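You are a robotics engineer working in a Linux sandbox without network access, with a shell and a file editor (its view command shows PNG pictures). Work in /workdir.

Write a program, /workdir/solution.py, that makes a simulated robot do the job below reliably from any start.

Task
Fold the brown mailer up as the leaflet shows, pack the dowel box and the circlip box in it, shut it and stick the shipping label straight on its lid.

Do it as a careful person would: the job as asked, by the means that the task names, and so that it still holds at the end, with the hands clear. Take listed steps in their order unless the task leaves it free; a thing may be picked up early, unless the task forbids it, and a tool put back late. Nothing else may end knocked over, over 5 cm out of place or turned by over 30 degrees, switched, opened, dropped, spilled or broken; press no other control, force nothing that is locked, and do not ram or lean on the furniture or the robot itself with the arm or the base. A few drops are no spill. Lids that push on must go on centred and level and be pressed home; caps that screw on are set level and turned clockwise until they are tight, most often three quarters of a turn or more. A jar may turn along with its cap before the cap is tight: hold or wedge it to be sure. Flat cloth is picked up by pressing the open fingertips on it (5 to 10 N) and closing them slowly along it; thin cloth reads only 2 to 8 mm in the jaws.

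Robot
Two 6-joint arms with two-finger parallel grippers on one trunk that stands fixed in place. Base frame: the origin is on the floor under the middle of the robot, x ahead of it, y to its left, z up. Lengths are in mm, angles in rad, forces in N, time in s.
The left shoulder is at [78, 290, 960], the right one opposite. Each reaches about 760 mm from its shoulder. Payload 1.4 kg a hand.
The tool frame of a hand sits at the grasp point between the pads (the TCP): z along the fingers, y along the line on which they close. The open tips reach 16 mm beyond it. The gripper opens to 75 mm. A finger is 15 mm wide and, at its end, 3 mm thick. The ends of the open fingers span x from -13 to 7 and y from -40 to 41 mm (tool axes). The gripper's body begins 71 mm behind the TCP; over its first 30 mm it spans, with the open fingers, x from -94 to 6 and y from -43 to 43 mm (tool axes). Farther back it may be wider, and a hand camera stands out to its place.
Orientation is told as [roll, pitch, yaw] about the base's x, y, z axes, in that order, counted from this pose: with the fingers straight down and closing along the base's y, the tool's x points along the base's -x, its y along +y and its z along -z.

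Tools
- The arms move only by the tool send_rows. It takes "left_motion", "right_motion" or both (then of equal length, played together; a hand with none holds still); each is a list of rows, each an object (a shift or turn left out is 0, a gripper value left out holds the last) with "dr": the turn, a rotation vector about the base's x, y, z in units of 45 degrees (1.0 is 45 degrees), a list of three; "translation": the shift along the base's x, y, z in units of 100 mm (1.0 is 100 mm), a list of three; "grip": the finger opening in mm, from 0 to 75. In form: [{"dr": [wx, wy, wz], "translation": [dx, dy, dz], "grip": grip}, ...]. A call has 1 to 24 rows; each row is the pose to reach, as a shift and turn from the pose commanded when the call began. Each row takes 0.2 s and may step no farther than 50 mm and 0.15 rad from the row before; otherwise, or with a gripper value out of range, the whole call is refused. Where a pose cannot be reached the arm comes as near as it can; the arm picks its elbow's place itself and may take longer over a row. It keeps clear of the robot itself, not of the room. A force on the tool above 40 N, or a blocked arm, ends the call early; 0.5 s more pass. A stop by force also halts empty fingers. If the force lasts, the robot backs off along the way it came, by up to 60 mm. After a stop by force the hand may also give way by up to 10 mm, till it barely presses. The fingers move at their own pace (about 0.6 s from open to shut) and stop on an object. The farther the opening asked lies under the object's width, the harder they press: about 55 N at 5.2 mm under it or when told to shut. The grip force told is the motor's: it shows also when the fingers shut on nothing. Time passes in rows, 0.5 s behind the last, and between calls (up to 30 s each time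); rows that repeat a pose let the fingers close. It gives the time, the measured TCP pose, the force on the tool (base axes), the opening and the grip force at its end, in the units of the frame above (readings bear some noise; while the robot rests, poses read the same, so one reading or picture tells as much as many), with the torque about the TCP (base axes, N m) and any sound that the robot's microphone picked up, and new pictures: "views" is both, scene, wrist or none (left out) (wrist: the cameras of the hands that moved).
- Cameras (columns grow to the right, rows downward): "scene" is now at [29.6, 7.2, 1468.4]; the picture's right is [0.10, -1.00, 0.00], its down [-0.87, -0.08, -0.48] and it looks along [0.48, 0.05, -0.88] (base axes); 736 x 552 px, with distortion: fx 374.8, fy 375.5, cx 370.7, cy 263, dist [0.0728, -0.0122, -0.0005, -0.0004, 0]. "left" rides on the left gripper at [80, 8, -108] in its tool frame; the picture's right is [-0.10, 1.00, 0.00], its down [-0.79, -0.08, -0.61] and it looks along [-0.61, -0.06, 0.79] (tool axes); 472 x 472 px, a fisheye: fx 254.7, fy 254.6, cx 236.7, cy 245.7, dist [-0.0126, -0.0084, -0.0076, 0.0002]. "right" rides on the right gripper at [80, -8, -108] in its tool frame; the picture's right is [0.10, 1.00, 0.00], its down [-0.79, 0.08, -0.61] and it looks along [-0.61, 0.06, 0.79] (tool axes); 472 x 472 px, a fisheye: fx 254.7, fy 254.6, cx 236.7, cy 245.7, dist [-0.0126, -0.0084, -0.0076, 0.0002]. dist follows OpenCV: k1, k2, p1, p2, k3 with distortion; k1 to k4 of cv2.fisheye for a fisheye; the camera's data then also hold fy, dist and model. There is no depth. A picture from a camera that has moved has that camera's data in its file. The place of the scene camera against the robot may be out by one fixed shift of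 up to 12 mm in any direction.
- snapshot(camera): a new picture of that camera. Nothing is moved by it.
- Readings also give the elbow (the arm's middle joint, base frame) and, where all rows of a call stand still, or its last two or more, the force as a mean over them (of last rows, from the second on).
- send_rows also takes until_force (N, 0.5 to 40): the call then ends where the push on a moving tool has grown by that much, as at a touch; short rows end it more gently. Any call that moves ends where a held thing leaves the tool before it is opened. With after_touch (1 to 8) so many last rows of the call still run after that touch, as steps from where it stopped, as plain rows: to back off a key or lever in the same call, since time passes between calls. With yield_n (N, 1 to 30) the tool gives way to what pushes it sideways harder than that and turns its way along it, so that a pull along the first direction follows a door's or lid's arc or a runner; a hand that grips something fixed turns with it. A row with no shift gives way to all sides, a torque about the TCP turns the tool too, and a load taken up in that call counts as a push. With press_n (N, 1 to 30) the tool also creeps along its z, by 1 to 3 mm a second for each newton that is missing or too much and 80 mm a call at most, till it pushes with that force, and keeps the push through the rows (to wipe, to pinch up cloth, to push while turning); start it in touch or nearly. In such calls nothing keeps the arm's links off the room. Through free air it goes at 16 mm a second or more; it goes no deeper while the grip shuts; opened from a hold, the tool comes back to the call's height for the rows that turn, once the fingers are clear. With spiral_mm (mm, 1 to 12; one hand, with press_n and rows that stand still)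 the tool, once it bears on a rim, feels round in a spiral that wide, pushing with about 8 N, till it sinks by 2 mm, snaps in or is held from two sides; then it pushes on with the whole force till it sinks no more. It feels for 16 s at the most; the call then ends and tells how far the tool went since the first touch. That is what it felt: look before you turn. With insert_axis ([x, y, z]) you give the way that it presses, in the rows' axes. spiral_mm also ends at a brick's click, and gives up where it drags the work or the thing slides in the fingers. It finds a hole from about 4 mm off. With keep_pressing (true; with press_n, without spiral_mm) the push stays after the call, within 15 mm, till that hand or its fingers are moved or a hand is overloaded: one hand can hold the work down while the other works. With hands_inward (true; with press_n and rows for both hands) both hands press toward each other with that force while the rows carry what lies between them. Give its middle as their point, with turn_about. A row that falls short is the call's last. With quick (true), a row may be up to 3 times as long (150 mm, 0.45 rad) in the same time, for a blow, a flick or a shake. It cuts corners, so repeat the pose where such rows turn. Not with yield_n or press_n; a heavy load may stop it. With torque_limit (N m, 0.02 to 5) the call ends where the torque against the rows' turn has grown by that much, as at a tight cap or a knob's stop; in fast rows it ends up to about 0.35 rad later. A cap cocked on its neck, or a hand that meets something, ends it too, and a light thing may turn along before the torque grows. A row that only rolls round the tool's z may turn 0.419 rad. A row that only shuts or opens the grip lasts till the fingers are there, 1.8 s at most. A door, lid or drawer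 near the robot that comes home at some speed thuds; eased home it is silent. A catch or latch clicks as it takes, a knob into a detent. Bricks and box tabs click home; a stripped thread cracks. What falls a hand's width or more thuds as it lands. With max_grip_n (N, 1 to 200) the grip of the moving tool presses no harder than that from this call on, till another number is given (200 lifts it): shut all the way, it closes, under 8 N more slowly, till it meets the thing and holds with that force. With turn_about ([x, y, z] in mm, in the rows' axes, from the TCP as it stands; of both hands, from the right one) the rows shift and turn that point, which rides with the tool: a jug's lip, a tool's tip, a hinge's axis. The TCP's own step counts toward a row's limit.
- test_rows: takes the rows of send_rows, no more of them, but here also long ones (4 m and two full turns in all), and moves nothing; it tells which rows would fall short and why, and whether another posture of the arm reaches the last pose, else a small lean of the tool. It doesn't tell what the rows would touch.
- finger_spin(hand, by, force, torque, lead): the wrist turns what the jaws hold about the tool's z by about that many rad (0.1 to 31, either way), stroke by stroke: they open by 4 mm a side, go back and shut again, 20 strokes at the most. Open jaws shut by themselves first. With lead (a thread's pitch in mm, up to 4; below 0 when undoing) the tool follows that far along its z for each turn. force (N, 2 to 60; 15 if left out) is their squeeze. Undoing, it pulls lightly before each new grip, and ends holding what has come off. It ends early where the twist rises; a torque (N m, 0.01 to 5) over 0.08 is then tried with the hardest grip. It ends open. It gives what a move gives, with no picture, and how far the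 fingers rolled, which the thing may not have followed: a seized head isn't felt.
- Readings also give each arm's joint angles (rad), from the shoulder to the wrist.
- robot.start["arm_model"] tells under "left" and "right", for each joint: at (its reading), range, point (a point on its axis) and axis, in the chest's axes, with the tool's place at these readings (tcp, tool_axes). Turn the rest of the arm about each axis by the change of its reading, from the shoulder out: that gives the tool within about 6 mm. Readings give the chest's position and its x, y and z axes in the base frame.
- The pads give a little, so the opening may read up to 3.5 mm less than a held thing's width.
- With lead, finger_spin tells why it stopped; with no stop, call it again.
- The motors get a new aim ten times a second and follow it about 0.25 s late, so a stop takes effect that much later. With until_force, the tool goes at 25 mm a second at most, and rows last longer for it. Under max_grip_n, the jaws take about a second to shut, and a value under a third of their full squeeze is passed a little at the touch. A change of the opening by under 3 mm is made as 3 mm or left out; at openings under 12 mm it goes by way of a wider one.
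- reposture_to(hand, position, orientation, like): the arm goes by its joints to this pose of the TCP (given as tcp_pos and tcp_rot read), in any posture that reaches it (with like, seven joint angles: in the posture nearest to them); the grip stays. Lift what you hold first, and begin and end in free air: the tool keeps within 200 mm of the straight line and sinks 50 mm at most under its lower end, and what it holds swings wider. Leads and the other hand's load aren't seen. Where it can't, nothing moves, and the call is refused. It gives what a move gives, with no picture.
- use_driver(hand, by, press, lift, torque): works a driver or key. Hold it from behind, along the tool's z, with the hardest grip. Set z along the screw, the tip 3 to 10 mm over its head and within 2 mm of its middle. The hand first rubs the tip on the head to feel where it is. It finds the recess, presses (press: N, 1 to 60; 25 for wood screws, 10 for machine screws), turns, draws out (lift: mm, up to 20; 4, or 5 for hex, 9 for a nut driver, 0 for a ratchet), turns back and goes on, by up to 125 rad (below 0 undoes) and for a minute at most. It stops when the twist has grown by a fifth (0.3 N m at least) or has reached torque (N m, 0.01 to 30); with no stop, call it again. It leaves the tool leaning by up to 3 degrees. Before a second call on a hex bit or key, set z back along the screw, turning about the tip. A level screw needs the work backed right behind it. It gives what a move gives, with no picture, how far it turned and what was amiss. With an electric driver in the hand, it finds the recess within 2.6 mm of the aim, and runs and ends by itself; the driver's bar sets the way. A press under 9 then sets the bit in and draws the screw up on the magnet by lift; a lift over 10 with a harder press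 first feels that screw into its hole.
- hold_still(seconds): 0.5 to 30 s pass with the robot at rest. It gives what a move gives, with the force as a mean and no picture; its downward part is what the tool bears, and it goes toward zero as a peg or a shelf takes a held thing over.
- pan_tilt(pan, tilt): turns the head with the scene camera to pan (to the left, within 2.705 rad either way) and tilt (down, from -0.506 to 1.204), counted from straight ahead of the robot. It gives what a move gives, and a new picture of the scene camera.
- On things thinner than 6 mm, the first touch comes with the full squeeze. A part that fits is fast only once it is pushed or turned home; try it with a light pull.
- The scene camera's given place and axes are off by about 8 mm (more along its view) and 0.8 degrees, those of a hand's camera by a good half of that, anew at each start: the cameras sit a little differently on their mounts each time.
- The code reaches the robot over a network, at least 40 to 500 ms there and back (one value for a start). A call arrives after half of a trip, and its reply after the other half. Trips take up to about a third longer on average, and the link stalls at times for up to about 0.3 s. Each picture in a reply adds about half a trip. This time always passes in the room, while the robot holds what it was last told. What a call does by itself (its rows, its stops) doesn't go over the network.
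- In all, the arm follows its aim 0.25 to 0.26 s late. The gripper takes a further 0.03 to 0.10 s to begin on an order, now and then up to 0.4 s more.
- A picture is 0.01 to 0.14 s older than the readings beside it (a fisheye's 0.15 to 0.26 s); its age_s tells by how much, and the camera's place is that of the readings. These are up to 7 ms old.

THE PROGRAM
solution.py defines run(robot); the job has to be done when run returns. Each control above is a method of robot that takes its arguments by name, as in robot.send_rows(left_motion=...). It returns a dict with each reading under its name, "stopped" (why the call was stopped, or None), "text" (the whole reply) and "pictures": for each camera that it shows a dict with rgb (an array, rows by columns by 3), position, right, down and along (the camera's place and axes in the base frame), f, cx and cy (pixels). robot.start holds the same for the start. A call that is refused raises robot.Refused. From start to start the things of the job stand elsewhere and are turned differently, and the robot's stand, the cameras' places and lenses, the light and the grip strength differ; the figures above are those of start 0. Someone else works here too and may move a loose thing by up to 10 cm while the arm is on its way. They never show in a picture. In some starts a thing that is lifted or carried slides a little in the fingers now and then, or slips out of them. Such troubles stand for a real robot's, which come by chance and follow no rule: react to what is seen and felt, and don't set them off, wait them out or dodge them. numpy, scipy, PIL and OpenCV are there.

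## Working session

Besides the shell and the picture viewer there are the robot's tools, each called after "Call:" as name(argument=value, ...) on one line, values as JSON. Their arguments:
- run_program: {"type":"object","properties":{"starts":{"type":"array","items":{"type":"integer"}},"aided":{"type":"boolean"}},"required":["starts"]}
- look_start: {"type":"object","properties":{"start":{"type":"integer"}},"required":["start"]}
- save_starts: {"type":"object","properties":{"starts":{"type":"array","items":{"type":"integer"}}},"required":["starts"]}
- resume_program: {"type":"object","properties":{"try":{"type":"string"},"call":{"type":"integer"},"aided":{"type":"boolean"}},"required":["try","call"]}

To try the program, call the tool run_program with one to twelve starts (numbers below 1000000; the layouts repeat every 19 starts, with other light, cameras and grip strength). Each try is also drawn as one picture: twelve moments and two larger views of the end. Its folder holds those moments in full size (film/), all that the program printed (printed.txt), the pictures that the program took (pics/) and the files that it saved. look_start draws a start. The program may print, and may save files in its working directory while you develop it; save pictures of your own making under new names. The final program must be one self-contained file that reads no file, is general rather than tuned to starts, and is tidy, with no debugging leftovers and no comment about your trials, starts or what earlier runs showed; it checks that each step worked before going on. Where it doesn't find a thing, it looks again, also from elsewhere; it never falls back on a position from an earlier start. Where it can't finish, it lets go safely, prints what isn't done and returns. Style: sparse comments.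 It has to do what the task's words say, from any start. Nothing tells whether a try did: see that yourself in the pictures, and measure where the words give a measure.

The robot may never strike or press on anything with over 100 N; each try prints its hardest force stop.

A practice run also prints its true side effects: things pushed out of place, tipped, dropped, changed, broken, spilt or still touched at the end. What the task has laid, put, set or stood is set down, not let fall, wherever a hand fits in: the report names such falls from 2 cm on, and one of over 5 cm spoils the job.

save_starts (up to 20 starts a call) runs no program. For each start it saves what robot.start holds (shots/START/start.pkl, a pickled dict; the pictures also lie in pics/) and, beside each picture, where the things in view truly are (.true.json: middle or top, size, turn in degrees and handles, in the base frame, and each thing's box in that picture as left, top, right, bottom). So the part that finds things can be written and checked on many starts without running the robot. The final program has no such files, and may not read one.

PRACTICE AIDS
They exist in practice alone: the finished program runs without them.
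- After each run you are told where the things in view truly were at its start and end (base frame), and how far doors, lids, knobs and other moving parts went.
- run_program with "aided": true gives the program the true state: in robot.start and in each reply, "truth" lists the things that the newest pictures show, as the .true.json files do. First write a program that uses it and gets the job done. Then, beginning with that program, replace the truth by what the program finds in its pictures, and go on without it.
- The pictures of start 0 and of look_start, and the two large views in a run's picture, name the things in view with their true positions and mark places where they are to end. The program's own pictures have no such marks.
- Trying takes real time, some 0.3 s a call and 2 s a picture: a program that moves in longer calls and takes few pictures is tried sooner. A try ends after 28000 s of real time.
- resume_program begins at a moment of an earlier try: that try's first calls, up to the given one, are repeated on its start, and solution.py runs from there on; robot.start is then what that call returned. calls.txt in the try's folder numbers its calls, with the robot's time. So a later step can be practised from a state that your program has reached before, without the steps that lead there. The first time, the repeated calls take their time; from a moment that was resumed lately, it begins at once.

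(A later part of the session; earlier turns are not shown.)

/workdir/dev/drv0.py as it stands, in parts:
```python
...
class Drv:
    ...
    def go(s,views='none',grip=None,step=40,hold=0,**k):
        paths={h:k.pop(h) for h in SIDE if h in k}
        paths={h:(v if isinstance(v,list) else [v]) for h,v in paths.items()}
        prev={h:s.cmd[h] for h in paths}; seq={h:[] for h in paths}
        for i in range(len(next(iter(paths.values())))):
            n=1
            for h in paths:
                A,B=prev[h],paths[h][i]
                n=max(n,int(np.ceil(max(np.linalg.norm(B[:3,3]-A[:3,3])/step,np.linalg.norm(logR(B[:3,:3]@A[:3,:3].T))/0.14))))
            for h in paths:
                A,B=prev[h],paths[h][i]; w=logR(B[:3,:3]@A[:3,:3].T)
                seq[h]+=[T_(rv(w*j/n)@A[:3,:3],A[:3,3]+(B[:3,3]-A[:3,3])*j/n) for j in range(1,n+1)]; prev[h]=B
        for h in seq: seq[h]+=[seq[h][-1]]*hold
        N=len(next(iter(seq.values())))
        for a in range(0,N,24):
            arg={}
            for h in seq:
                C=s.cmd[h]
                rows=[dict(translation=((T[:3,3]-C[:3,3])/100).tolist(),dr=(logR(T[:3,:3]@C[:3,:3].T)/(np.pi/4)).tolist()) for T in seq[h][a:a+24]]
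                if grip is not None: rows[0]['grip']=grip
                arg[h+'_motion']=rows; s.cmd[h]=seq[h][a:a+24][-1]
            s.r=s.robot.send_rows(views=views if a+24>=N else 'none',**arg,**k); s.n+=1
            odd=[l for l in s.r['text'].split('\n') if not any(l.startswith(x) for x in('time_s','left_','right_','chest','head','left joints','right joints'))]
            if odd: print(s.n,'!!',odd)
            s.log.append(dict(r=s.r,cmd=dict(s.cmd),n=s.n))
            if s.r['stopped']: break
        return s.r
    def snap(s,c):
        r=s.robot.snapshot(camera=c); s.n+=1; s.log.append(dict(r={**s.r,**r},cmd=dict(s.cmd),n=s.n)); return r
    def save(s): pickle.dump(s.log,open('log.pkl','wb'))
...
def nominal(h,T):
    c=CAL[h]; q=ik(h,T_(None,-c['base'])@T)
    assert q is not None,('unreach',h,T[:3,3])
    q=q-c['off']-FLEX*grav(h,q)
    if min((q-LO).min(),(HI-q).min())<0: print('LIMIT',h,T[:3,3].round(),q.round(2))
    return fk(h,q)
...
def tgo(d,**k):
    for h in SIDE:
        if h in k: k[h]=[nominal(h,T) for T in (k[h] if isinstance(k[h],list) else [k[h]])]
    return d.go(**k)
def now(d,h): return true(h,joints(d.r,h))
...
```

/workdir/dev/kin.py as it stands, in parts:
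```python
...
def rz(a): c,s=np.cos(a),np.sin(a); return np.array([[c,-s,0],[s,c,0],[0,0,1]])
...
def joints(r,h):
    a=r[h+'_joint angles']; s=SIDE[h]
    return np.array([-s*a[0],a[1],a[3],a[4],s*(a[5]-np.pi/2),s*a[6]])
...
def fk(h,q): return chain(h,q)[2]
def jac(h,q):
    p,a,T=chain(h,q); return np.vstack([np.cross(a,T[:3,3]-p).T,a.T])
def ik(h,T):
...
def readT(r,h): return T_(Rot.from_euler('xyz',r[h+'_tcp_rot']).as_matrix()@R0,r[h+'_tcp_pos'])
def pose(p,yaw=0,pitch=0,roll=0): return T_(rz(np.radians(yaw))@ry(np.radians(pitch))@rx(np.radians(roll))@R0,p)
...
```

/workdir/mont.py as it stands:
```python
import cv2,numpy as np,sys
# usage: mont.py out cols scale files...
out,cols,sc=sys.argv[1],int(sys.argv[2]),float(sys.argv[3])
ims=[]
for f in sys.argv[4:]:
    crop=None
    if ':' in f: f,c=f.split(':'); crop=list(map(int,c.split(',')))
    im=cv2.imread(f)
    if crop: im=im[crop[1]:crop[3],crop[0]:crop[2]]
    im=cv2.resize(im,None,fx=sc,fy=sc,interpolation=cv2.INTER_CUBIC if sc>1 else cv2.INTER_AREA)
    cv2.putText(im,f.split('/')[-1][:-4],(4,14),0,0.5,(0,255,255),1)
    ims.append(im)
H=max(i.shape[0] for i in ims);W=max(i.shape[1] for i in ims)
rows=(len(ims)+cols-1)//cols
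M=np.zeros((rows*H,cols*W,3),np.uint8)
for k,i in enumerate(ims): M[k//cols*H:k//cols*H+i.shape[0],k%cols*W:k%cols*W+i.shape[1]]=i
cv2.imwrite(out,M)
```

View /workdir/v/a.png

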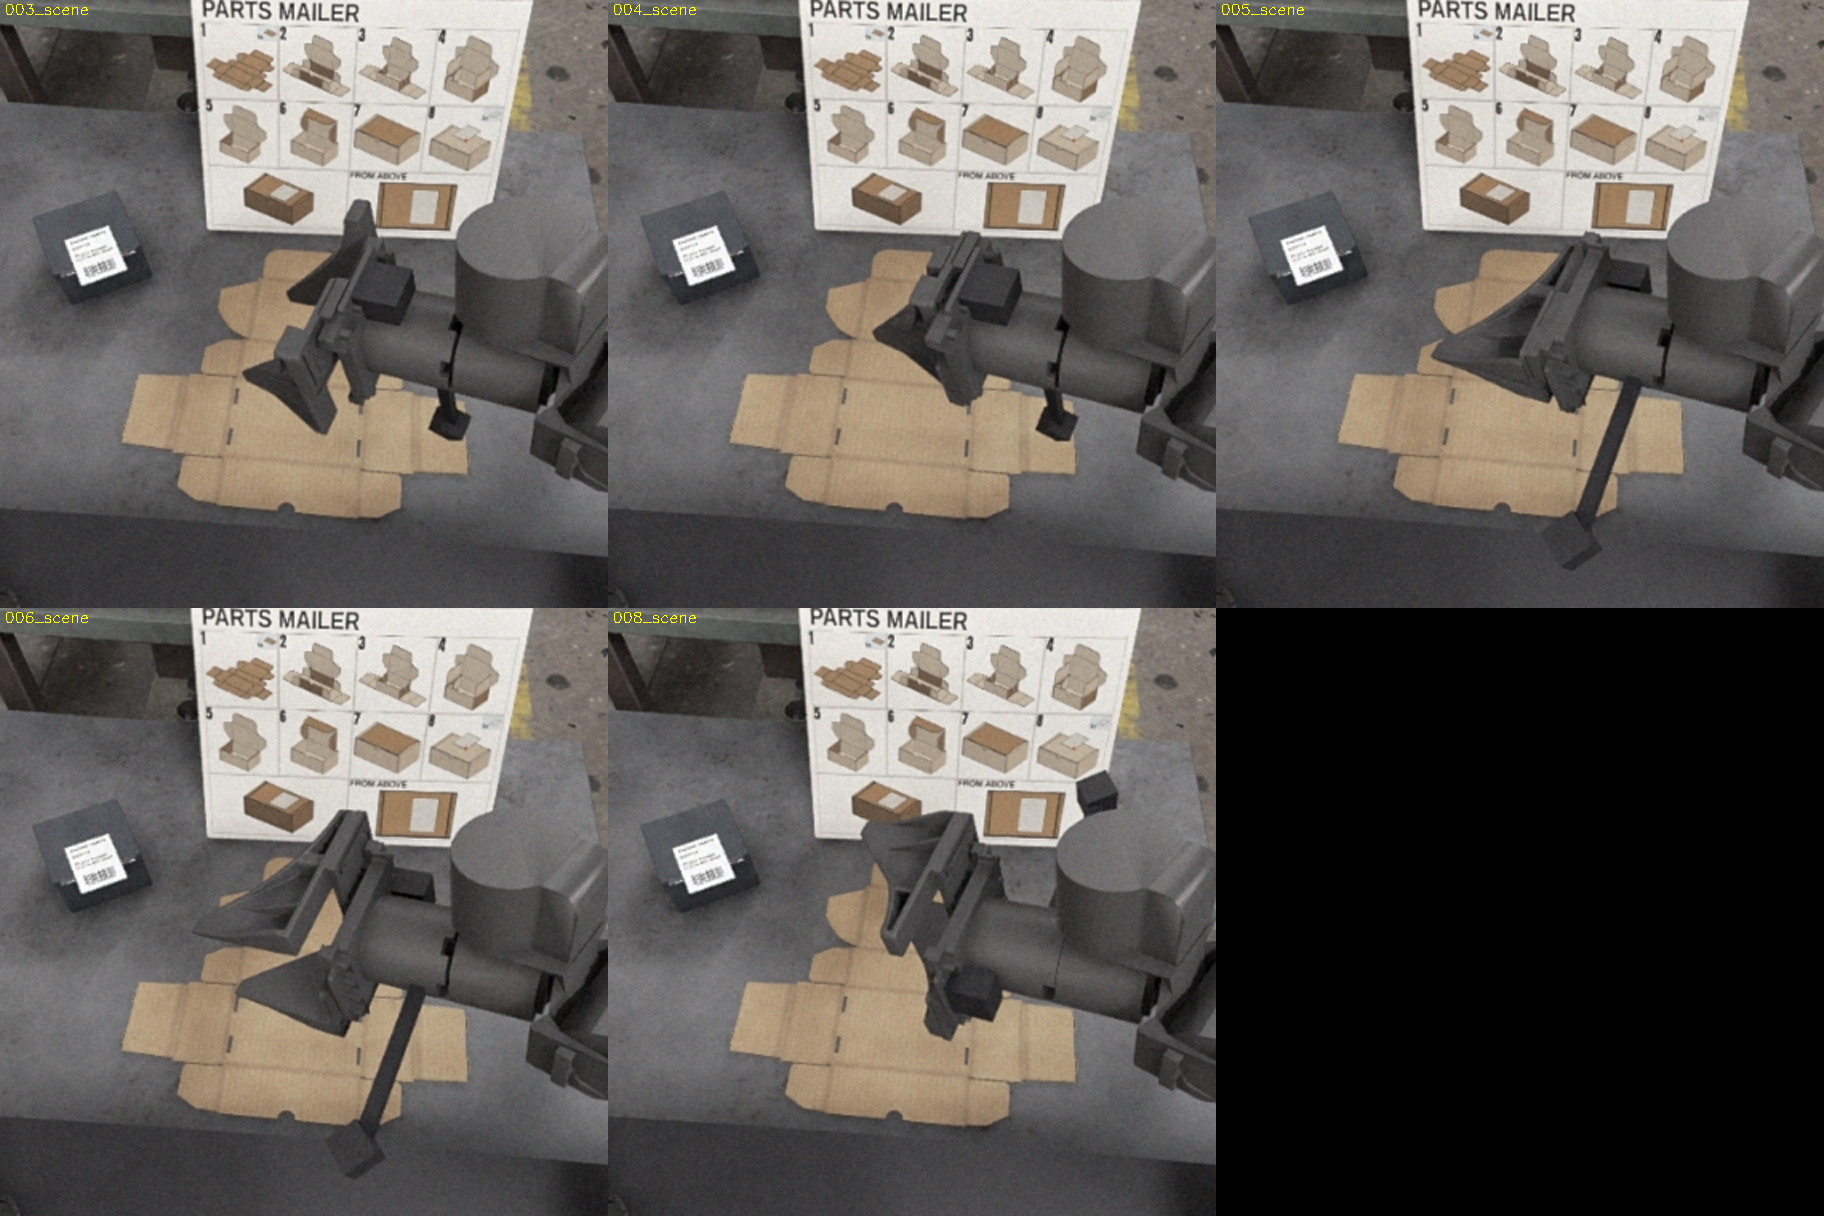

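```bash
cd /workdir; cat > /tmp/b.py <<'E'
import sys; sys.path.insert(0,'/workdir/dev')
from drv0 import *
np.set_printoptions(precision=2)
L=pickle.load(open('runs/004_start0/log.pkl','rb'))
h='right'
for e in L:
    if e['n'] in range(9,19):
        r=e['r'];q=joints(r,h); qc=ik(h,e['cmd'][h]); W=np.r_[r[h+'_force'],np.array(r[h+'_moment'])*1000]
        tau=jac(h,q).T@W/1000
        print(e['n'],np.degrees(q-qc),tau,tau/(q-qc), np.array(r[h+'_tcp_pos'])-e['cmd'][h][:3,3],r[h+'_force'])
E
python3 /tmp/b.py
```

```text
9 [-0.12  0.02  0.    0.02 -0.06  0.17] [ 0.4   0.5   1.07  0.45  0.06 -0.03] [  -196.92   1394.37 129734.89   1078.86    -62.5      -9.43] [ 0.16 -0.69 -0.4 ] [-1.5, 0.9, -2.5]
10 [-0.51 -0.55  0.04  0.16  0.36  0.79] [ 0.21  0.18  0.4   0.24  0.11 -0.03] [-23.47 -19.05 559.83  86.19  18.07  -1.91] [ 1.3  -1.68  2.41] [-1.0, 0.6, 0.0]
11 [-0.23 -1.09 -0.38  1.16  0.36  0.1 ] [ 0.07 -1.42 -0.35  0.52  0.   -0.  ] [-17.21  74.95  53.19  25.88   0.47  -0.88] [1.75 0.25 6.09] [-0.9, 0.0, 6.4]
12 [-0.11 -2.16 -0.53  2.38  0.24  0.1 ] [ 0.01 -2.75 -1.22  0.55 -0.08 -0.04] [ -3.22  72.86 131.92  13.16 -18.44 -22.56] [ 1.7   0.46 11.91] [-0.2, 0.0, 11.0]
13 [-0.34  0.41  0.27 -0.51  0.24  0.1 ] [-0.04  0.08  0.04 -0.04 -0.03 -0.04] [  6.7   11.61   9.18   4.08  -6.85 -21.28] [-0.64 -0.92 -3.  ] [0.0, 0.0, -0.4]
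14 [ 0.32  0.29 -0.96  0.47 -0.44 -0.39] [ 0.22 -0.03  0.32  0.3   0.08 -0.03] [ 38.58  -6.2  -18.82  36.17  -9.99   4.2 ] [4.25 0.5  1.35] [-1.1, 0.6, 1.1]
15 [ 0.03 -1.61 -0.65  2.21 -0.44 -0.22] [ 0.05 -2.24 -0.44  0.61  0.13 -0.1 ] [ 83.46  79.69  38.49  15.76 -17.61  27.45] [ 1.12 -0.87  8.09] [-2.9, -0.1, 11.5]
16 [ 0.03 -2.85 -0.84  3.76 -0.44 -0.22] [ 0.16 -3.4  -0.19  1.29  0.17 -0.13] [271.38  68.44  12.96  19.71 -22.68  34.2 ] [ 1.2  -0.97 13.92] [-5.8, -0.2, 18.8]
17 [ 0.09  0.24 -0.17  0.27 -0.32 -0.1 ] [ 0.08  0.4   0.17 -0.15  0.03  0.03] [ 53.71  96.91 -55.72 -32.28  -5.8  -17.1 ] [-0.3  -0.33 -0.33] [0.5, 0.3, -2.1]
18 [ 0.34 -0.91  0.1   0.47 -0.48 -0.28] [ 0.06 -0.28 -0.15 -0.02  0.07 -0.01] [ 10.23  17.85 -88.39  -2.58  -8.13   2.82] [-0.06  0.12  2.33] [-0.3, 0.2, 1.4]
```

```bash
cd /workdir; python3 - <<'E'
s=open('dev/drv0.py').read()
s=s.replace("'chest','head',","'chest','head','stops so far',")
s=s.replace("            if s.r['stopped']: break","""            if 'now the measured' in s.r['text']:
                for h in seq: s.cmd[h]=readT(s.r,h)
            if s.r['stopped']: break""")
s+='''
KP=np.array([80,80,80,12,10,10.])
def pressed(h,T,F,at=(0,0,16)):
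    N=nominal(h,T); q=ik(h,N); F=np.array(F,float)
    return fk(h,q+jac(h,q).T@np.r_[F,np.cross(T[:3,:3]@at,F)]/1000/KP)
def ang(r):
    o=[]
    for t in r.get('truth',[]):
        n=''.join(w[0] for w in t['name'].split()[2:])
        if 'now' in t and abs(t['now'])>0.5: o.append(f"{n}={t['now']:.0f}")
        if t['name']=='brown mailer': o.append(f"M{t['centre']},{t['yaw']},{t['tilt']}")
    return ' '.join(o)
'''
open('dev/drv0.py','w').write(s)
E
cat > solution.py <<'E'
import sys; sys.path.insert(0,'/workdir/dev')
from drv0 import *
def run(robot):
    d=Drv(robot)
    F=T_(rz(np.radians(-91)),[323,43,740]); Fi=inv(F)
    def P(p,yaw,pitch=0,roll=0,at=(7,0,16)):
        return pose(tf(F,p),yaw,pitch,roll)@T_(None,-np.array(at,float))
    def rep(tag,h='right',at=(7,0,16)):
        print(d.n,tag,tf(Fi@now(d,h),at),Fi[:3,:3]@d.r[h+'_force'],ang(d.r))
    d.go(left=pose([300,250,950]),right=pose([300,-300,950]),grip=0)
    tgo(d,left=[P([-60,0,80],-60,-20),P([-60,0,15],-60,-20)])
    d.go(left=pressed('left',P([-60,0,3],-60,-20),[0,0,-10]),step=6,hold=2); rep('hold','left')
    # A: right front ear, vertical, camera-side corner leads
    yaw=80;pit=0
    def arc(h,hinge,out,L,angs,ori,at=(7,0,16),inset=3):
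        hinge=np.array(hinge,float); out=np.array(out,float)
        return [P(hinge+(L-inset)*(out*np.cos(a)+[0,0,np.sin(a)]),*ori,at=at) for a in np.radians(angs)]
    for name,hinge,out,L,ori,at in [('ear',[85,-80,1.5],[1,0,0],50,(0,5,0),(0,3,16)),('wing',[78,178,1.5],[1,0,0],51.5,(0,5,30),(0,1,16))]:
        hinge=np.array(hinge);out=np.array(out)
        e=hinge+out*L
        tgo(d,right=[P(e+out*12+[0,0,60],*ori,at=at),P(e+out*12+[0,0,8],*ori,at=at)])
        d.go(right=pressed('right',P(e+out*12+[0,0,-1.5],*ori,at=at),[0,0,-2]),step=5,hold=1); rep(name+' down')
        d.go(right=pressed('right',P(e+[0,0,-1.5],*ori,at=at),F[:3,:3]@(-out*4+[0,0,-1.5])),step=5,hold=1,views='both'); rep(name+' edge')
        for angs in ([0,5,10,15,20],[30,40,50],[60,70,80,90]):
            tgo(d,right=arc('right',hinge,out,L,angs,ori,at,inset=8 if angs[0]<50 else 14),views='scene'); rep(name+str(angs[-1]))
        tgo(d,right=P(hinge+out*40+[0,0,100],*ori,at=at),views='both'); rep(name+' free')
        d.r=robot.hold_still(seconds=5);d.n+=1; d.snap('scene'); print(ang(d.log[-1]['r']))
    d.save()
E
```

```text
(no output)
```

Call:
run_program(starts=[0], aided=true)

```text
start 0: the program ran to its end; ended at 48 s after 21 calls; force stops 0; side effects: mb mailer is still touched; picture: runs/005_start0/film.png
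truly, at the start (base frame, mm): brown mailer middle [323.0, 43.0, 741.0], turned -91.0 degrees; dowel box middle [564.0, -256.0, 748.0], turned -102.0 degrees; brown mailer inside top [327.0, 42.0, 743.0], turned -91.0 degrees; circlip box middle [464.0, -216.0, 749.0], turned -3.0 degrees; shipping label middle [511.0, 326.0, 815.0], turned -60.0 degrees; brown mailer left outer wall middle [325.0, 162.0, 741.0], turned to -0.0 degrees (shut 90.0, open 0.0); brown mailer left wall top middle [326.0, 195.0, 741.0], turned to 0.0 degrees (shut 90.0, open 0.0); brown mailer left front ear middle [242.0, 153.0, 741.0], turned to -0.0 degrees (shut 90.0, open 0.0); brown mailer left inner wall middle [326.0, 229.0, 741.0], turned to 0.0 degrees (shut 90.0, open 0.0); brown mailer left back ear middle [408.0, 150.0, 741.0], turned to 0.0 degrees (shut 90.0, open 0.0); brown mailer front wall middle [239.0, 44.0, 741.0], turned to 0.0 degrees (shut 90.0, open 0.0); brown mailer back wall middle [408.0, 41.0, 741.0], turned to -0.0 degrees (shut 90.0, open 0.0); brown mailer left lid wing middle [493.0, 139.0, 741.0], turned to 0.0 degrees (shut 90.0, open 0.0); brown mailer lid middle [491.0, 40.0, 741.0], turned to -0.0 degrees (shut 90.0, open 0.0); brown mailer right front ear middle [238.0, -65.0, 741.0], turned to -0.0 degrees (shut 90.0, open 0.0); brown mailer right outer wall middle [321.0, -76.0, 741.0], turned to -0.0 degrees (shut 90.0, open 0.0)
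truly, at the end (base frame, mm): brown mailer middle [324.0, 43.0, 741.0], turned -91.0 degrees; dowel box middle [564.0, -256.0, 748.0], turned -102.0 degrees; brown mailer inside top [328.0, 43.0, 743.0], turned -91.0 degrees; circlip box middle [464.0, -216.0, 749.0], turned -3.0 degrees; shipping label middle [511.0, 326.0, 815.0], turned -60.0 degrees; brown mailer left outer wall middle [325.0, 162.0, 741.0], turned to 0.0 degrees (shut 90.0, open 0.0); brown mailer left front ear middle [242.0, 152.0, 742.0], turned to 0.0 degrees (shut 90.0, open 0.0); brown mailer left wall top middle [325.0, 196.0, 742.0], turned to -0.0 degrees (shut 90.0, open 0.0); brown mailer left back ear middle [408.0, 151.0, 742.0], turned to 0.0 degrees (shut 90.0, open 0.0); brown mailer front wall middle [240.0, 44.0, 742.0], turned to 0.0 degrees (shut 90.0, open 0.0); brown mailer back wall middle [409.0, 42.0, 741.0], turned to 0.0 degrees (shut 90.0, open 0.0); brown mailer right lid wing middle [491.0, -58.0, 742.0], turned to -0.0 degrees (shut 90.0, open 0.0); brown mailer left inner wall middle [326.0, 229.0, 742.0], turned to -0.0 degrees (shut 90.0, open 0.0); brown mailer right back ear middle [406.0, -67.0, 742.0], turned to -0.0 degrees (shut 90.0, open 0.0); brown mailer lid middle [491.0, 41.0, 742.0], turned to -0.0 degrees (shut 90.0, open 0.0); brown mailer left lid wing middle [493.0, 140.0, 741.0], turned to 0.0 degrees (shut 90.0, open 0.0)
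truly, parts that move: brown mailer left outer wall turns from 90 (shut) to 0 (open) degrees: -0 at the start, -0 to -0 on the way, 0 at the end; brown mailer left wall top turns from 90 (shut) to 0 (open) degrees: 0 at the start, 0 to 0 on the way, -0 at the end; brown mailer left front ear turns from 90 (shut) to 0 (open) degrees: -0 at the start, -0 to -0 on the way, 0 at the end; brown mailer left inner wall turns from 90 (shut) to 0 (open) degrees: 0 at the start, 0 to 0 on the way, -0 at the end; brown mailer left back ear turns from 90 (shut) to 0 (open) degrees: 0 at the start, 0 to 0 on the way, 0 at the end; brown mailer front wall turns from 90 (shut) to 0 (open) degrees: 0 at the start, 0 to 0 on the way, 0 at the end; brown mailer back wall turns from 90 (shut) to 0 (open) degrees: -0 at the start, -0 to -0 on the way, 0 at the end; brown mailer left lid wing turns from 90 (shut) to 0 (open) degrees: 0 at the start, 0 to 0 on the way, 0 at the end
3 hold [-68.1  -8.3   2.6] [-1.4 -1.4 13.4] M[323.0, 43.0, 741.0],-91.0,0
5 ear down [150.7 -84.7   2.1] [-1.4  1.3  2.7] M[323.0, 43.0, 741.0],-91.0,0
6 ear edge [134.2 -84.7   2.5] [2.8 0.3 2.1] M[323.0, 43.0, 741.0],-91.0,0
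7 ear20 [131.7 -86.6  13.4] [-0.4 -0.4 -0.2] M[323.0, 43.0, 741.0],-91.0,0 rfe=1
8 ear50 [118.  -86.8  30.8] [ 0.4 -0.6  0.6] M[323.0, 43.0, 741.0],-91.0,0 rfe=1
9 ear90 [ 90.1 -84.8  39.4] [ 2.  -1.3  0. ] M[323.0, 43.0, 741.0],-91.0,0 rfe=1
10 ear free [126.1 -85.7  99.9] [ 0.  0. -1.] M[323.0, 43.0, 741.0],-91.0,0 rfe=1
M[323.0, 43.0, 741.0],-91.0,0 rfe=1
14 wing down [145.2 169.9  -0.9] [ 0.4 -1.1  2.1] M[323.0, 43.0, 741.0],-91.0,0
15 wing edge [125.7 170.   -0.2] [ 1.7  0.9 -0.3] M[324.0, 43.0, 741.0],-91.0,0
16 wing20 [121.8 169.6  11.6] [-0.1 -0.4  0.4] M[324.0, 43.0, 741.0],-91.0,0
17 wing50 [108.9 168.9  30.4] [-0.1  1.2 -0.9] M[324.0, 43.0, 741.0],-91.0,0
18 wing90 [ 80.1 170.9  41.3] [ 0.3 -2.3  0.3] M[324.0, 43.0, 741.0],-91.0,0
19 wing free [117.2 170.3  99.8] [-0.1  2.6 -0.1] M[324.0, 43.0, 741.0],-91.0,0
M[324.0, 43.0, 741.0],-91.0,0
```

```bash
cd /workdir; P=runs/005_start0/pics; python3 mont.py v/a.png 3 1.6 $P/006_right.png:60,60,400,400 $P/015_right.png:60,60,400,400 $P/016_scene.png:200,80,540,420
```

```text
[ WARN:0@0.013] global loadsave.cpp:275 findDecoder imread_('runs/005_start0/pics/006_right.png'): can't open/read file: check file path/integrity
Traceback (most recent call last):
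  File "/workdir/mont.py", line 9, in <module>
    if crop: im=im[crop[1]:crop[3],crop[0]:crop[2]]
                ~~^^^^^^^^^^^^^^^^^^^^^^^^^^^^^^^^^
TypeError: 'NoneType' object is not subscriptable
```

View /workdir/v/a.png

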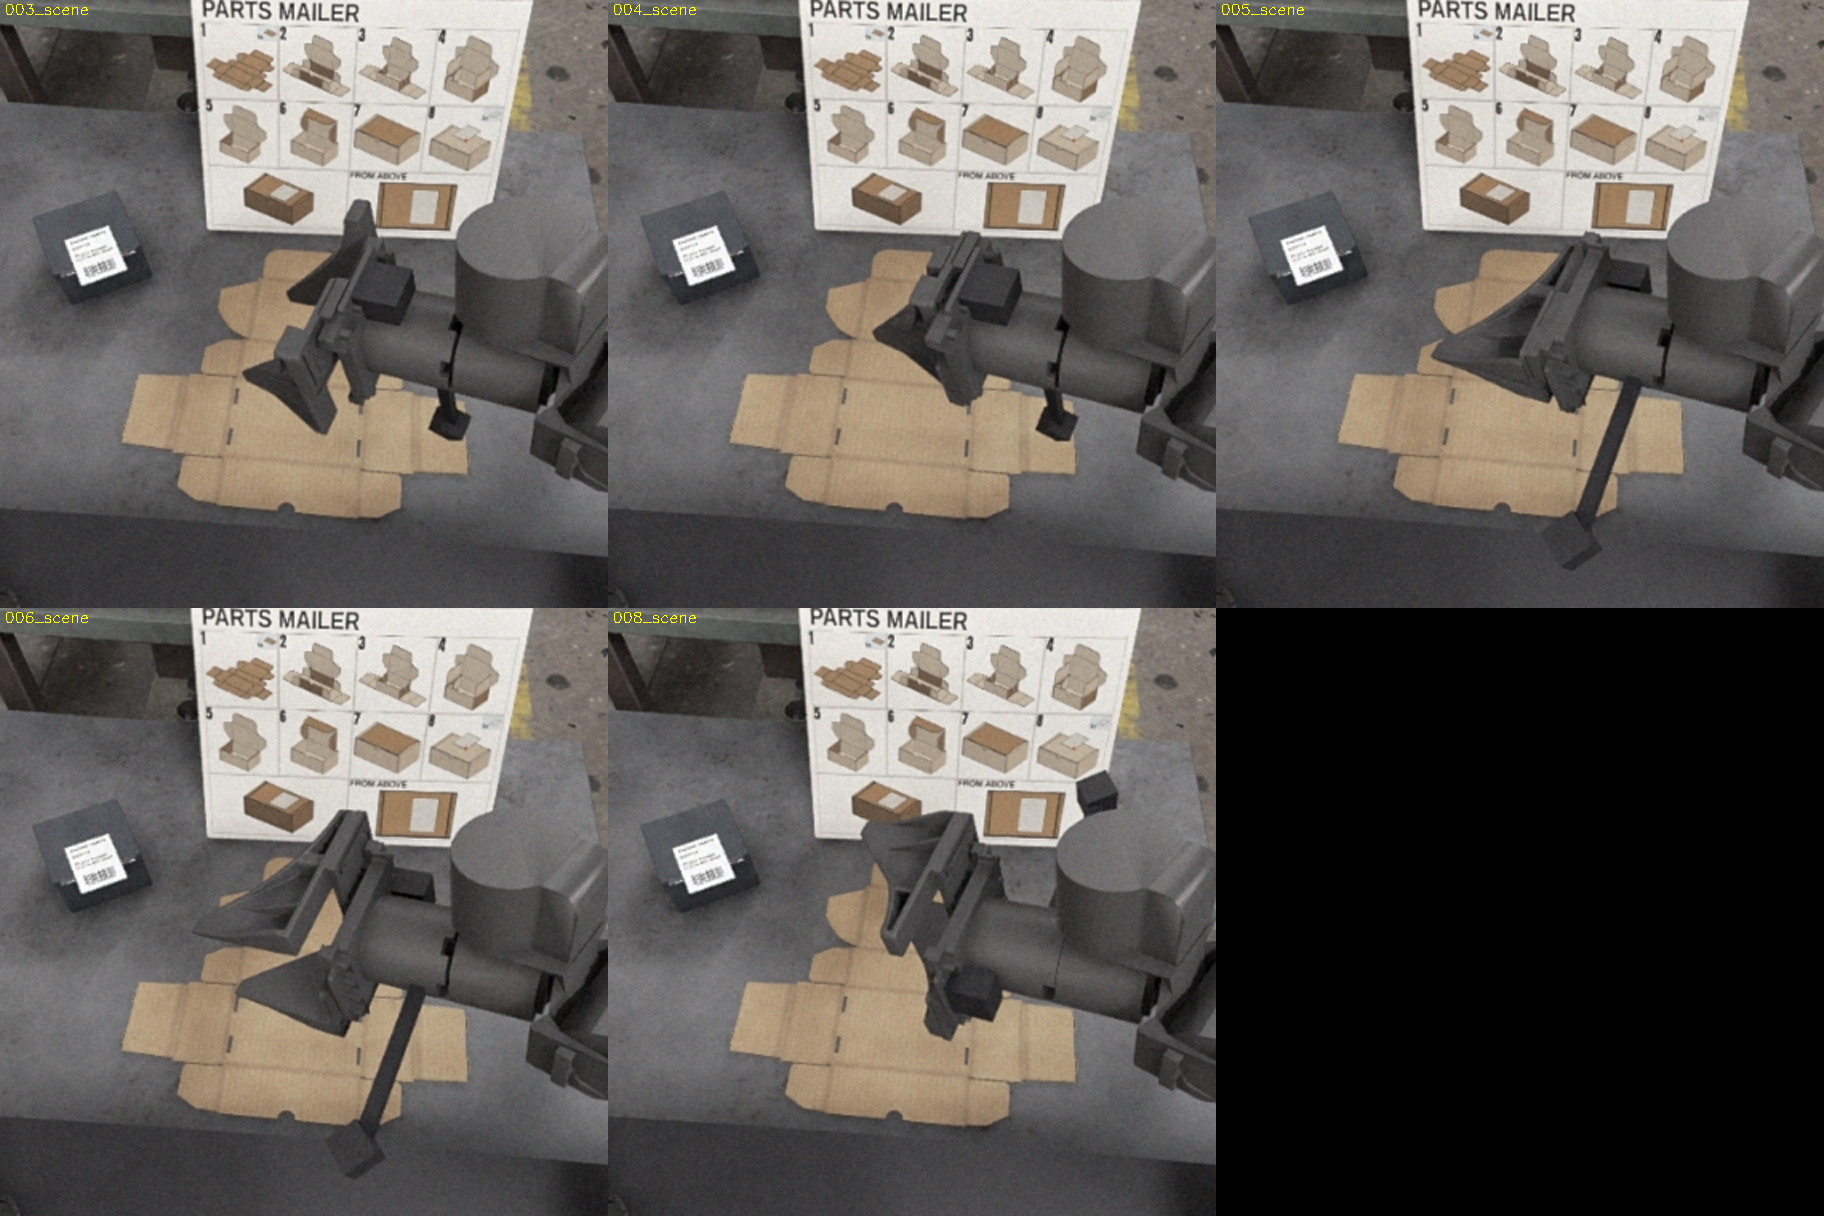

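```bash
cd /workdir; sed -i 's/^ims=\[\]/import os\nif os.path.exists(out): os.remove(out)\nims=[]/' mont.py; P=runs/005_start0/pics; ls $P | grep png | tr '\n' ' '; F=($(ls $P/*_right.png)); python3 mont.py v/a.png 2 1.8 ${F[1]}:60,60,400,400 ${F[3]}:60,60,400,400
```

```text
000_left.png 000_right.png 000_scene.png 007_right.png 007_scene.png 008_scene.png 009_scene.png 010_scene.png 011_right.png 011_scene.png 014_scene.png 017_right.png 017_scene.png 018_scene.png 019_scene.png 020_scene.png 021_right.png 021_scene.png 024_scene.png 
```

View /workdir/v/a.png

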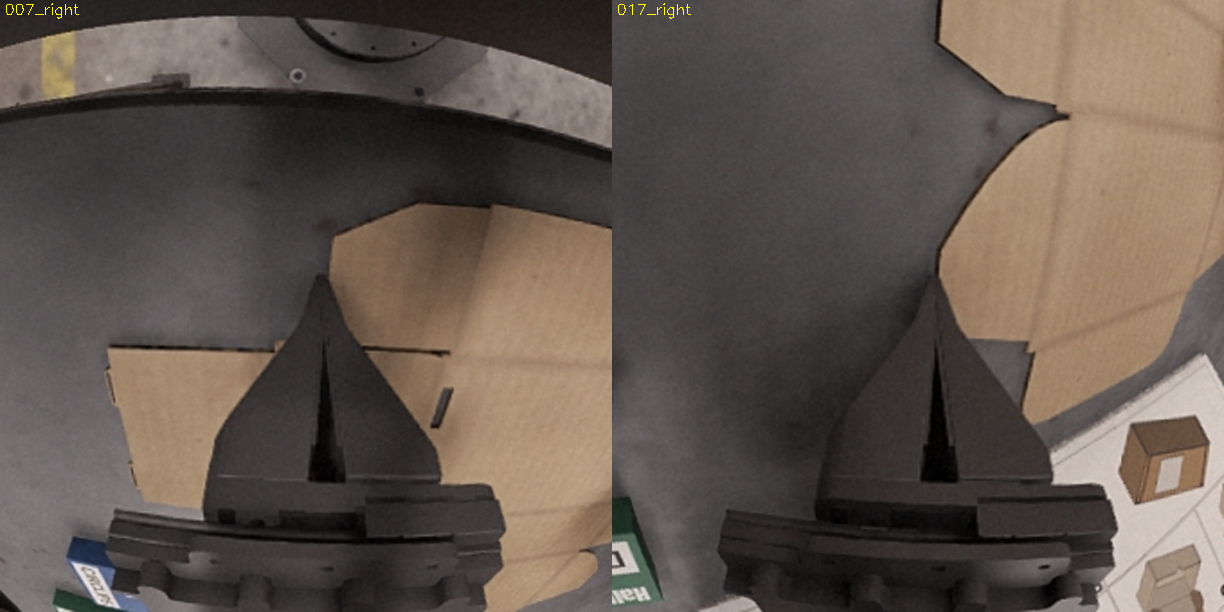

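```bash
cd /workdir; cat > dev/exp.py <<'E'
from drv0 import *
class X(Drv):
    F=T_(rz(np.radians(-91)),[323,43,740])
    at={'left':(0,0,16),'right':(0,0,16)}
    def P(s,p,yaw,pitch=0,roll=0,at=(0,0,16)):
        return pose(tf(s.F,p),yaw,pitch,roll)@T_(None,-np.array(at,float))
    def rep(s,tag,h='right',at=(0,0,16)):
        print(s.n,tag,tf(inv(s.F)@now(s,h),at),s.F[:3,:3].T@s.r[h+'_force'],'g',s.r[h+'_finger_gap'],ang(s.r))
    def hold(s,h,p,ori,f=12,at=(7,0,16)):
        p=np.array(p,float)
        tgo(s,**{h:[s.P(p+[0,0,80],*ori,at=at),s.P(p+[0,0,12],*ori,at=at)]},grip=0)
        s.go(**{h:[nominal(h,s.P(p-[0,0,1],*ori,at=at)),pressed(h,s.P(p,*ori,at=at),[0,0,-f],at)]},step=6,hold=1); s.rep('hold',h,at)
E
cat > solution.py <<'E'
import sys; sys.path.insert(0,'/workdir/dev')
from exp import *
def run(robot):
    d=X(robot); P=d.P; Fr=d.F[:3,:3]
    d.go(left=pose([300,250,950]),right=pose([300,-300,950]),grip=0)
    d.hold('left',[-60,0,3],(-60,-20),15)
    for name,hinge,out,L,ori,g in [('ear',[85,-80,1.5],[1,0,0],50,(0,8,45),0),('wing',[78,178,1.5],[1,0,0],51.5,(0,8,50),30),('side',[88,0,1.5],[1,0,0],127.5,(0,8,55),30)]:
        hinge=np.array(hinge);out=np.array(out); at=(0,-g/2,15)
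        if P([0,0,0],*ori)[2,1]<0: at=(0,g/2,15)
        e=hinge+out*L
        tgo(d,right=[P(e+out*12+[0,0,60],*ori,at=at),P(e+out*12+[0,0,8],*ori,at=at)],grip=g)
        d.go(right=pressed('right',P(e+out*12+[0,0,-1.5],*ori,at=at),[0,0,-2],at),step=5,hold=1); d.rep(name+' down',at=at)
        for f in (4,8,12):
            d.go(right=pressed('right',P(e+[0,0,-1.5],*ori,at=at),Fr@(-out*f+[0,0,-1.5]),at),step=5,hold=1,views='wrist'); d.rep(name+' edge',at=at)
        for angs in ([0,5,10,15,20],[30,40,50],[60,70,80,90]):
            W=[]
            for a in np.radians(angs):
                u=out*np.cos(a)+[0,0,np.sin(a)]
                W.append(pressed('right',P(hinge+u*(L-min(15,a*20)),*ori,at=at),-Fr@u*max(0,10-20*a),at))
            d.go(right=W,views='wrist',step=8); d.rep(name+str(angs[-1]),at=at)
        tgo(d,right=P(hinge+out*(L+10)+[0,0,L+50],*ori,at=at),views='both'); d.rep(name+' free',at=at)
        d.r=robot.hold_still(seconds=5);d.n+=1; d.snap('scene'); print(ang(d.log[-1]['r']))
    d.save()
E
```

```text
(no output)
```

Call:
run_program(starts=[0], aided=true)

```text
start 0: the program ran to its end; ended at 81 s after 36 calls; force stops 0; side effects: mb mailer is still touched; picture: runs/006_start0/film.png
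truly, at the start (base frame, mm): brown mailer middle [323.0, 43.0, 741.0], turned -91.0 degrees; dowel box middle [564.0, -256.0, 748.0], turned -102.0 degrees; brown mailer inside top [327.0, 42.0, 743.0], turned -91.0 degrees; circlip box middle [464.0, -216.0, 749.0], turned -3.0 degrees; shipping label middle [511.0, 326.0, 815.0], turned -60.0 degrees; brown mailer left outer wall middle [325.0, 162.0, 741.0], turned to -0.0 degrees (shut 90.0, open 0.0); brown mailer left wall top middle [326.0, 195.0, 741.0], turned to 0.0 degrees (shut 90.0, open 0.0); brown mailer left front ear middle [242.0, 153.0, 741.0], turned to -0.0 degrees (shut 90.0, open 0.0); brown mailer left inner wall middle [326.0, 229.0, 741.0], turned to 0.0 degrees (shut 90.0, open 0.0); brown mailer left back ear middle [408.0, 150.0, 741.0], turned to 0.0 degrees (shut 90.0, open 0.0); brown mailer front wall middle [239.0, 44.0, 741.0], turned to 0.0 degrees (shut 90.0, open 0.0); brown mailer back wall middle [408.0, 41.0, 741.0], turned to -0.0 degrees (shut 90.0, open 0.0); brown mailer left lid wing middle [493.0, 139.0, 741.0], turned to 0.0 degrees (shut 90.0, open 0.0); brown mailer lid middle [491.0, 40.0, 741.0], turned to -0.0 degrees (shut 90.0, open 0.0); brown mailer right front ear middle [238.0, -65.0, 741.0], turned to -0.0 degrees (shut 90.0, open 0.0); brown mailer right outer wall middle [321.0, -76.0, 741.0], turned to -0.0 degrees (shut 90.0, open 0.0)
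truly, at the end (base frame, mm): brown mailer middle [323.0, 42.0, 741.0], turned -91.0 degrees; dowel box middle [564.0, -256.0, 748.0], turned -102.0 degrees; brown mailer inside top [327.0, 42.0, 743.0], turned -91.0 degrees; circlip box middle [464.0, -216.0, 749.0], turned -3.0 degrees; shipping label middle [511.0, 326.0, 815.0], turned -60.0 degrees; brown mailer left outer wall middle [325.0, 161.0, 741.0], turned to 0.0 degrees (shut 90.0, open 0.0); brown mailer left wall top middle [326.0, 195.0, 742.0], turned to -0.0 degrees (shut 90.0, open 0.0); brown mailer left back ear middle [408.0, 150.0, 742.0], turned to 0.0 degrees (shut 90.0, open 0.0); brown mailer left front ear middle [242.0, 153.0, 742.0], turned to 0.0 degrees (shut 90.0, open 0.0); brown mailer back wall middle [408.0, 41.0, 741.0], turned to 0.0 degrees (shut 90.0, open 0.0); brown mailer front wall middle [239.0, 44.0, 742.0], turned to 0.0 degrees (shut 90.0, open 0.0); brown mailer left inner wall middle [326.0, 229.0, 742.0], turned to -0.0 degrees (shut 90.0, open 0.0); brown mailer left lid wing middle [493.0, 139.0, 741.0], turned to 0.0 degrees (shut 90.0, open 0.0); brown mailer lid middle [491.0, 40.0, 742.0], turned to -0.0 degrees (shut 90.0, open 0.0); brown mailer right outer wall middle [321.0, -77.0, 741.0], turned to -0.0 degrees (shut 90.0, open 0.0); brown mailer right back ear middle [404.0, -68.0, 742.0], turned to -0.0 degrees (shut 90.0, open 0.0)
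truly, parts that move: brown mailer left outer wall turns from 90 (shut) to 0 (open) degrees: -0 at the start, -0 to -0 on the way, 0 at the end; brown mailer left wall top turns from 90 (shut) to 0 (open) degrees: 0 at the start, 0 to 0 on the way, -0 at the end; brown mailer left front ear turns from 90 (shut) to 0 (open) degrees: -0 at the start, -0 to -0 on the way, 0 at the end; brown mailer left inner wall turns from 90 (shut) to 0 (open) degrees: 0 at the start, 0 to 0 on the way, -0 at the end; brown mailer left back ear turns from 90 (shut) to 0 (open) degrees: 0 at the start, 0 to 0 on the way, 0 at the end; brown mailer front wall turns from 90 (shut) to 0 (open) degrees: 0 at the start, 0 to 0 on the way, 0 at the end; brown mailer back wall turns from 90 (shut) to 0 (open) degrees: -0 at the start, -0 to -0 on the way, 0 at the end; brown mailer left lid wing turns from 90 (shut) to 0 (open) degrees: 0 at the start, 0 to 0 on the way, 0 at the end
3 hold [-62.1  -0.2   2.3] [ 0.  -1.9 15. ] g 0.0 M[323.0, 43.0, 741.0],-91.0,0
4 !! ["right hand out of reach, approached as far as the arm can: row 9 (row 9: the arm would meet the robot's body; short by 15.0 mm and 0.0 rad)"]
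5 !! ["right hand out of reach, approached as far as the arm can: row 2 (row 2: the arm would meet the robot's body; short by 7.0 mm and 0.017 rad)"]
5 ear down [148.5 -78.2  27.6] [2.  2.4 2.9] g 0.0 M[323.0, 43.0, 741.0],-91.0,0
6 ear edge [127.  -76.2  31.2] [0.5 0.1 0. ] g 0.0 M[323.0, 43.0, 741.0],-91.0,0
7 ear edge [120.8 -78.   36.1] [-0.4 -0.3  0. ] g 0.0 M[323.0, 43.0, 741.0],-91.0,0
8 ear edge [113.2 -74.5  43.3] [1.2 0.3 0.5] g 0.0 M[323.0, 43.0, 741.0],-91.0,0
9 ear20 [118.8 -76.7  46.6] [ 0.9  0.8 -1.1] g 0.0 M[323.0, 43.0, 741.0],-91.0,0
10 ear50 [106.1 -81.2  55.1] [-0.4 -0.1 -0.2] g 0.0 M[323.0, 43.0, 741.0],-91.0,0
11 ear90 [ 84.  -81.9  64.3] [0.5 0.2 1.1] g 0.0 M[323.0, 43.0, 741.0],-91.0,0
12 ear free [141.2 -81.8 128.3] [ 0.8 -1.4 -0.4] g 0.0 M[323.0, 43.0, 741.0],-91.0,0
M[323.0, 43.0, 741.0],-91.0,0
16 wing down [140.7 177.3  21.8] [ 0.1 -0.1 -0.4] g 30.0 M[323.0, 43.0, 741.0],-91.0,0
17 wing edge [116.9 172.6  25. ] [0.2 1.2 0. ] g 30.0 M[323.0, 43.0, 741.0],-91.0,0
18 wing edge [100.1 170.1  35.2] [ 0.4  1.6 -0.5] g 30.0 M[323.0, 43.0, 741.0],-91.0,0
19 wing edge [ 86.5 164.4  41.3] [ 0.4 -1.9  0.1] g 30.0 M[323.0, 43.0, 741.0],-91.0,0
20 wing20 [105.9 172.2  41. ] [-0.2 -0.3 -0.6] g 30.0 M[323.0, 42.0, 741.0],-91.0,0
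21 wing50 [ 99.1 174.4  53.3] [-0.8 -0.6  0. ] g 30.0 M[323.0, 42.0, 741.0],-91.0,0
22 wing90 [ 76.1 175.6  63. ] [ 0.5  1.5 -0.1] g 30.0 M[323.0, 42.0, 741.0],-91.0,0
23 wing free [135.4 177.3 127.5] [ 0.2 -3.8 -0.3] g 30.0 M[323.0, 42.0, 741.0],-91.0,0
M[323.0, 42.0, 741.0],-91.0,0
27 side down [226.2  -0.4  23.6] [ 0.7  0.4 -0.7] g 30.0 M[323.0, 42.0, 741.0],-91.0,0
28 side edge [208.3  -3.4  27.4] [-0.   1.3 -1.2] g 30.0 M[323.0, 42.0, 741.0],-91.0,0
29 side edge [198.4  -4.2  34.5] [0.2 0.  0.1] g 30.0 M[323.0, 42.0, 741.0],-91.0,0
30 side edge [190.8  -5.4  42.1] [ 0.7  0.5 -1.2] g 30.0 M[323.0, 42.0, 741.0],-91.0,0
31 side20 [193.7   0.1  71.2] [ 0.3  0.4 -0.6] g 30.0 M[323.0, 42.0, 741.0],-91.0,0
32 side50 [157.4  -0.7 116.4] [ 1.4  1.2 -0.3] g 30.0 M[323.0, 42.0, 741.0],-91.0,0
33 side90 [ 85.2  -1.4 142.8] [ 0.5 -0.2 -0.3] g 30.0 M[323.0, 42.0, 741.0],-91.0,0
34 side free [222.4  -1.2 210.7] [ 0.1  0.1 -0.4] g 30.0 M[323.0, 42.0, 741.0],-91.0,0
M[323.0, 42.0, 741.0],-91.0,0
```

```bash
cd /workdir; python3 - <<'E'
s=open('dev/drv0.py').read()
s=s.replace("if 'now the measured' in s.r['text']:","if 'now the measured' in s.r['text'] or 'out of reach' in s.r['text']:")
open('dev/drv0.py','w').write(s)
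s=open('solution.py').read()
s=s.replace("[('ear',[85,-80,1.5],[1,0,0],50,(0,8,45),0),('wing',[78,178,1.5],[1,0,0],51.5,(0,8,50),30),('side',[88,0,1.5],[1,0,0],127.5,(0,8,55),30)]","[('wing',[78,178,1.5],[1,0,0],51.5,(0,8,50),30),('ear',[85,80,1.5],[1,0,0],50,(0,8,40),0),('side',[88,20,1.5],[1,0,0],127.5,(0,8,45),30)]")
s=s.replace("(4,8,12)","(4,8)").replace("max(0,10-20*a)","max(0,8-16*a)")
open('solution.py','w').write(s)
E
```

```text
(no output)
```

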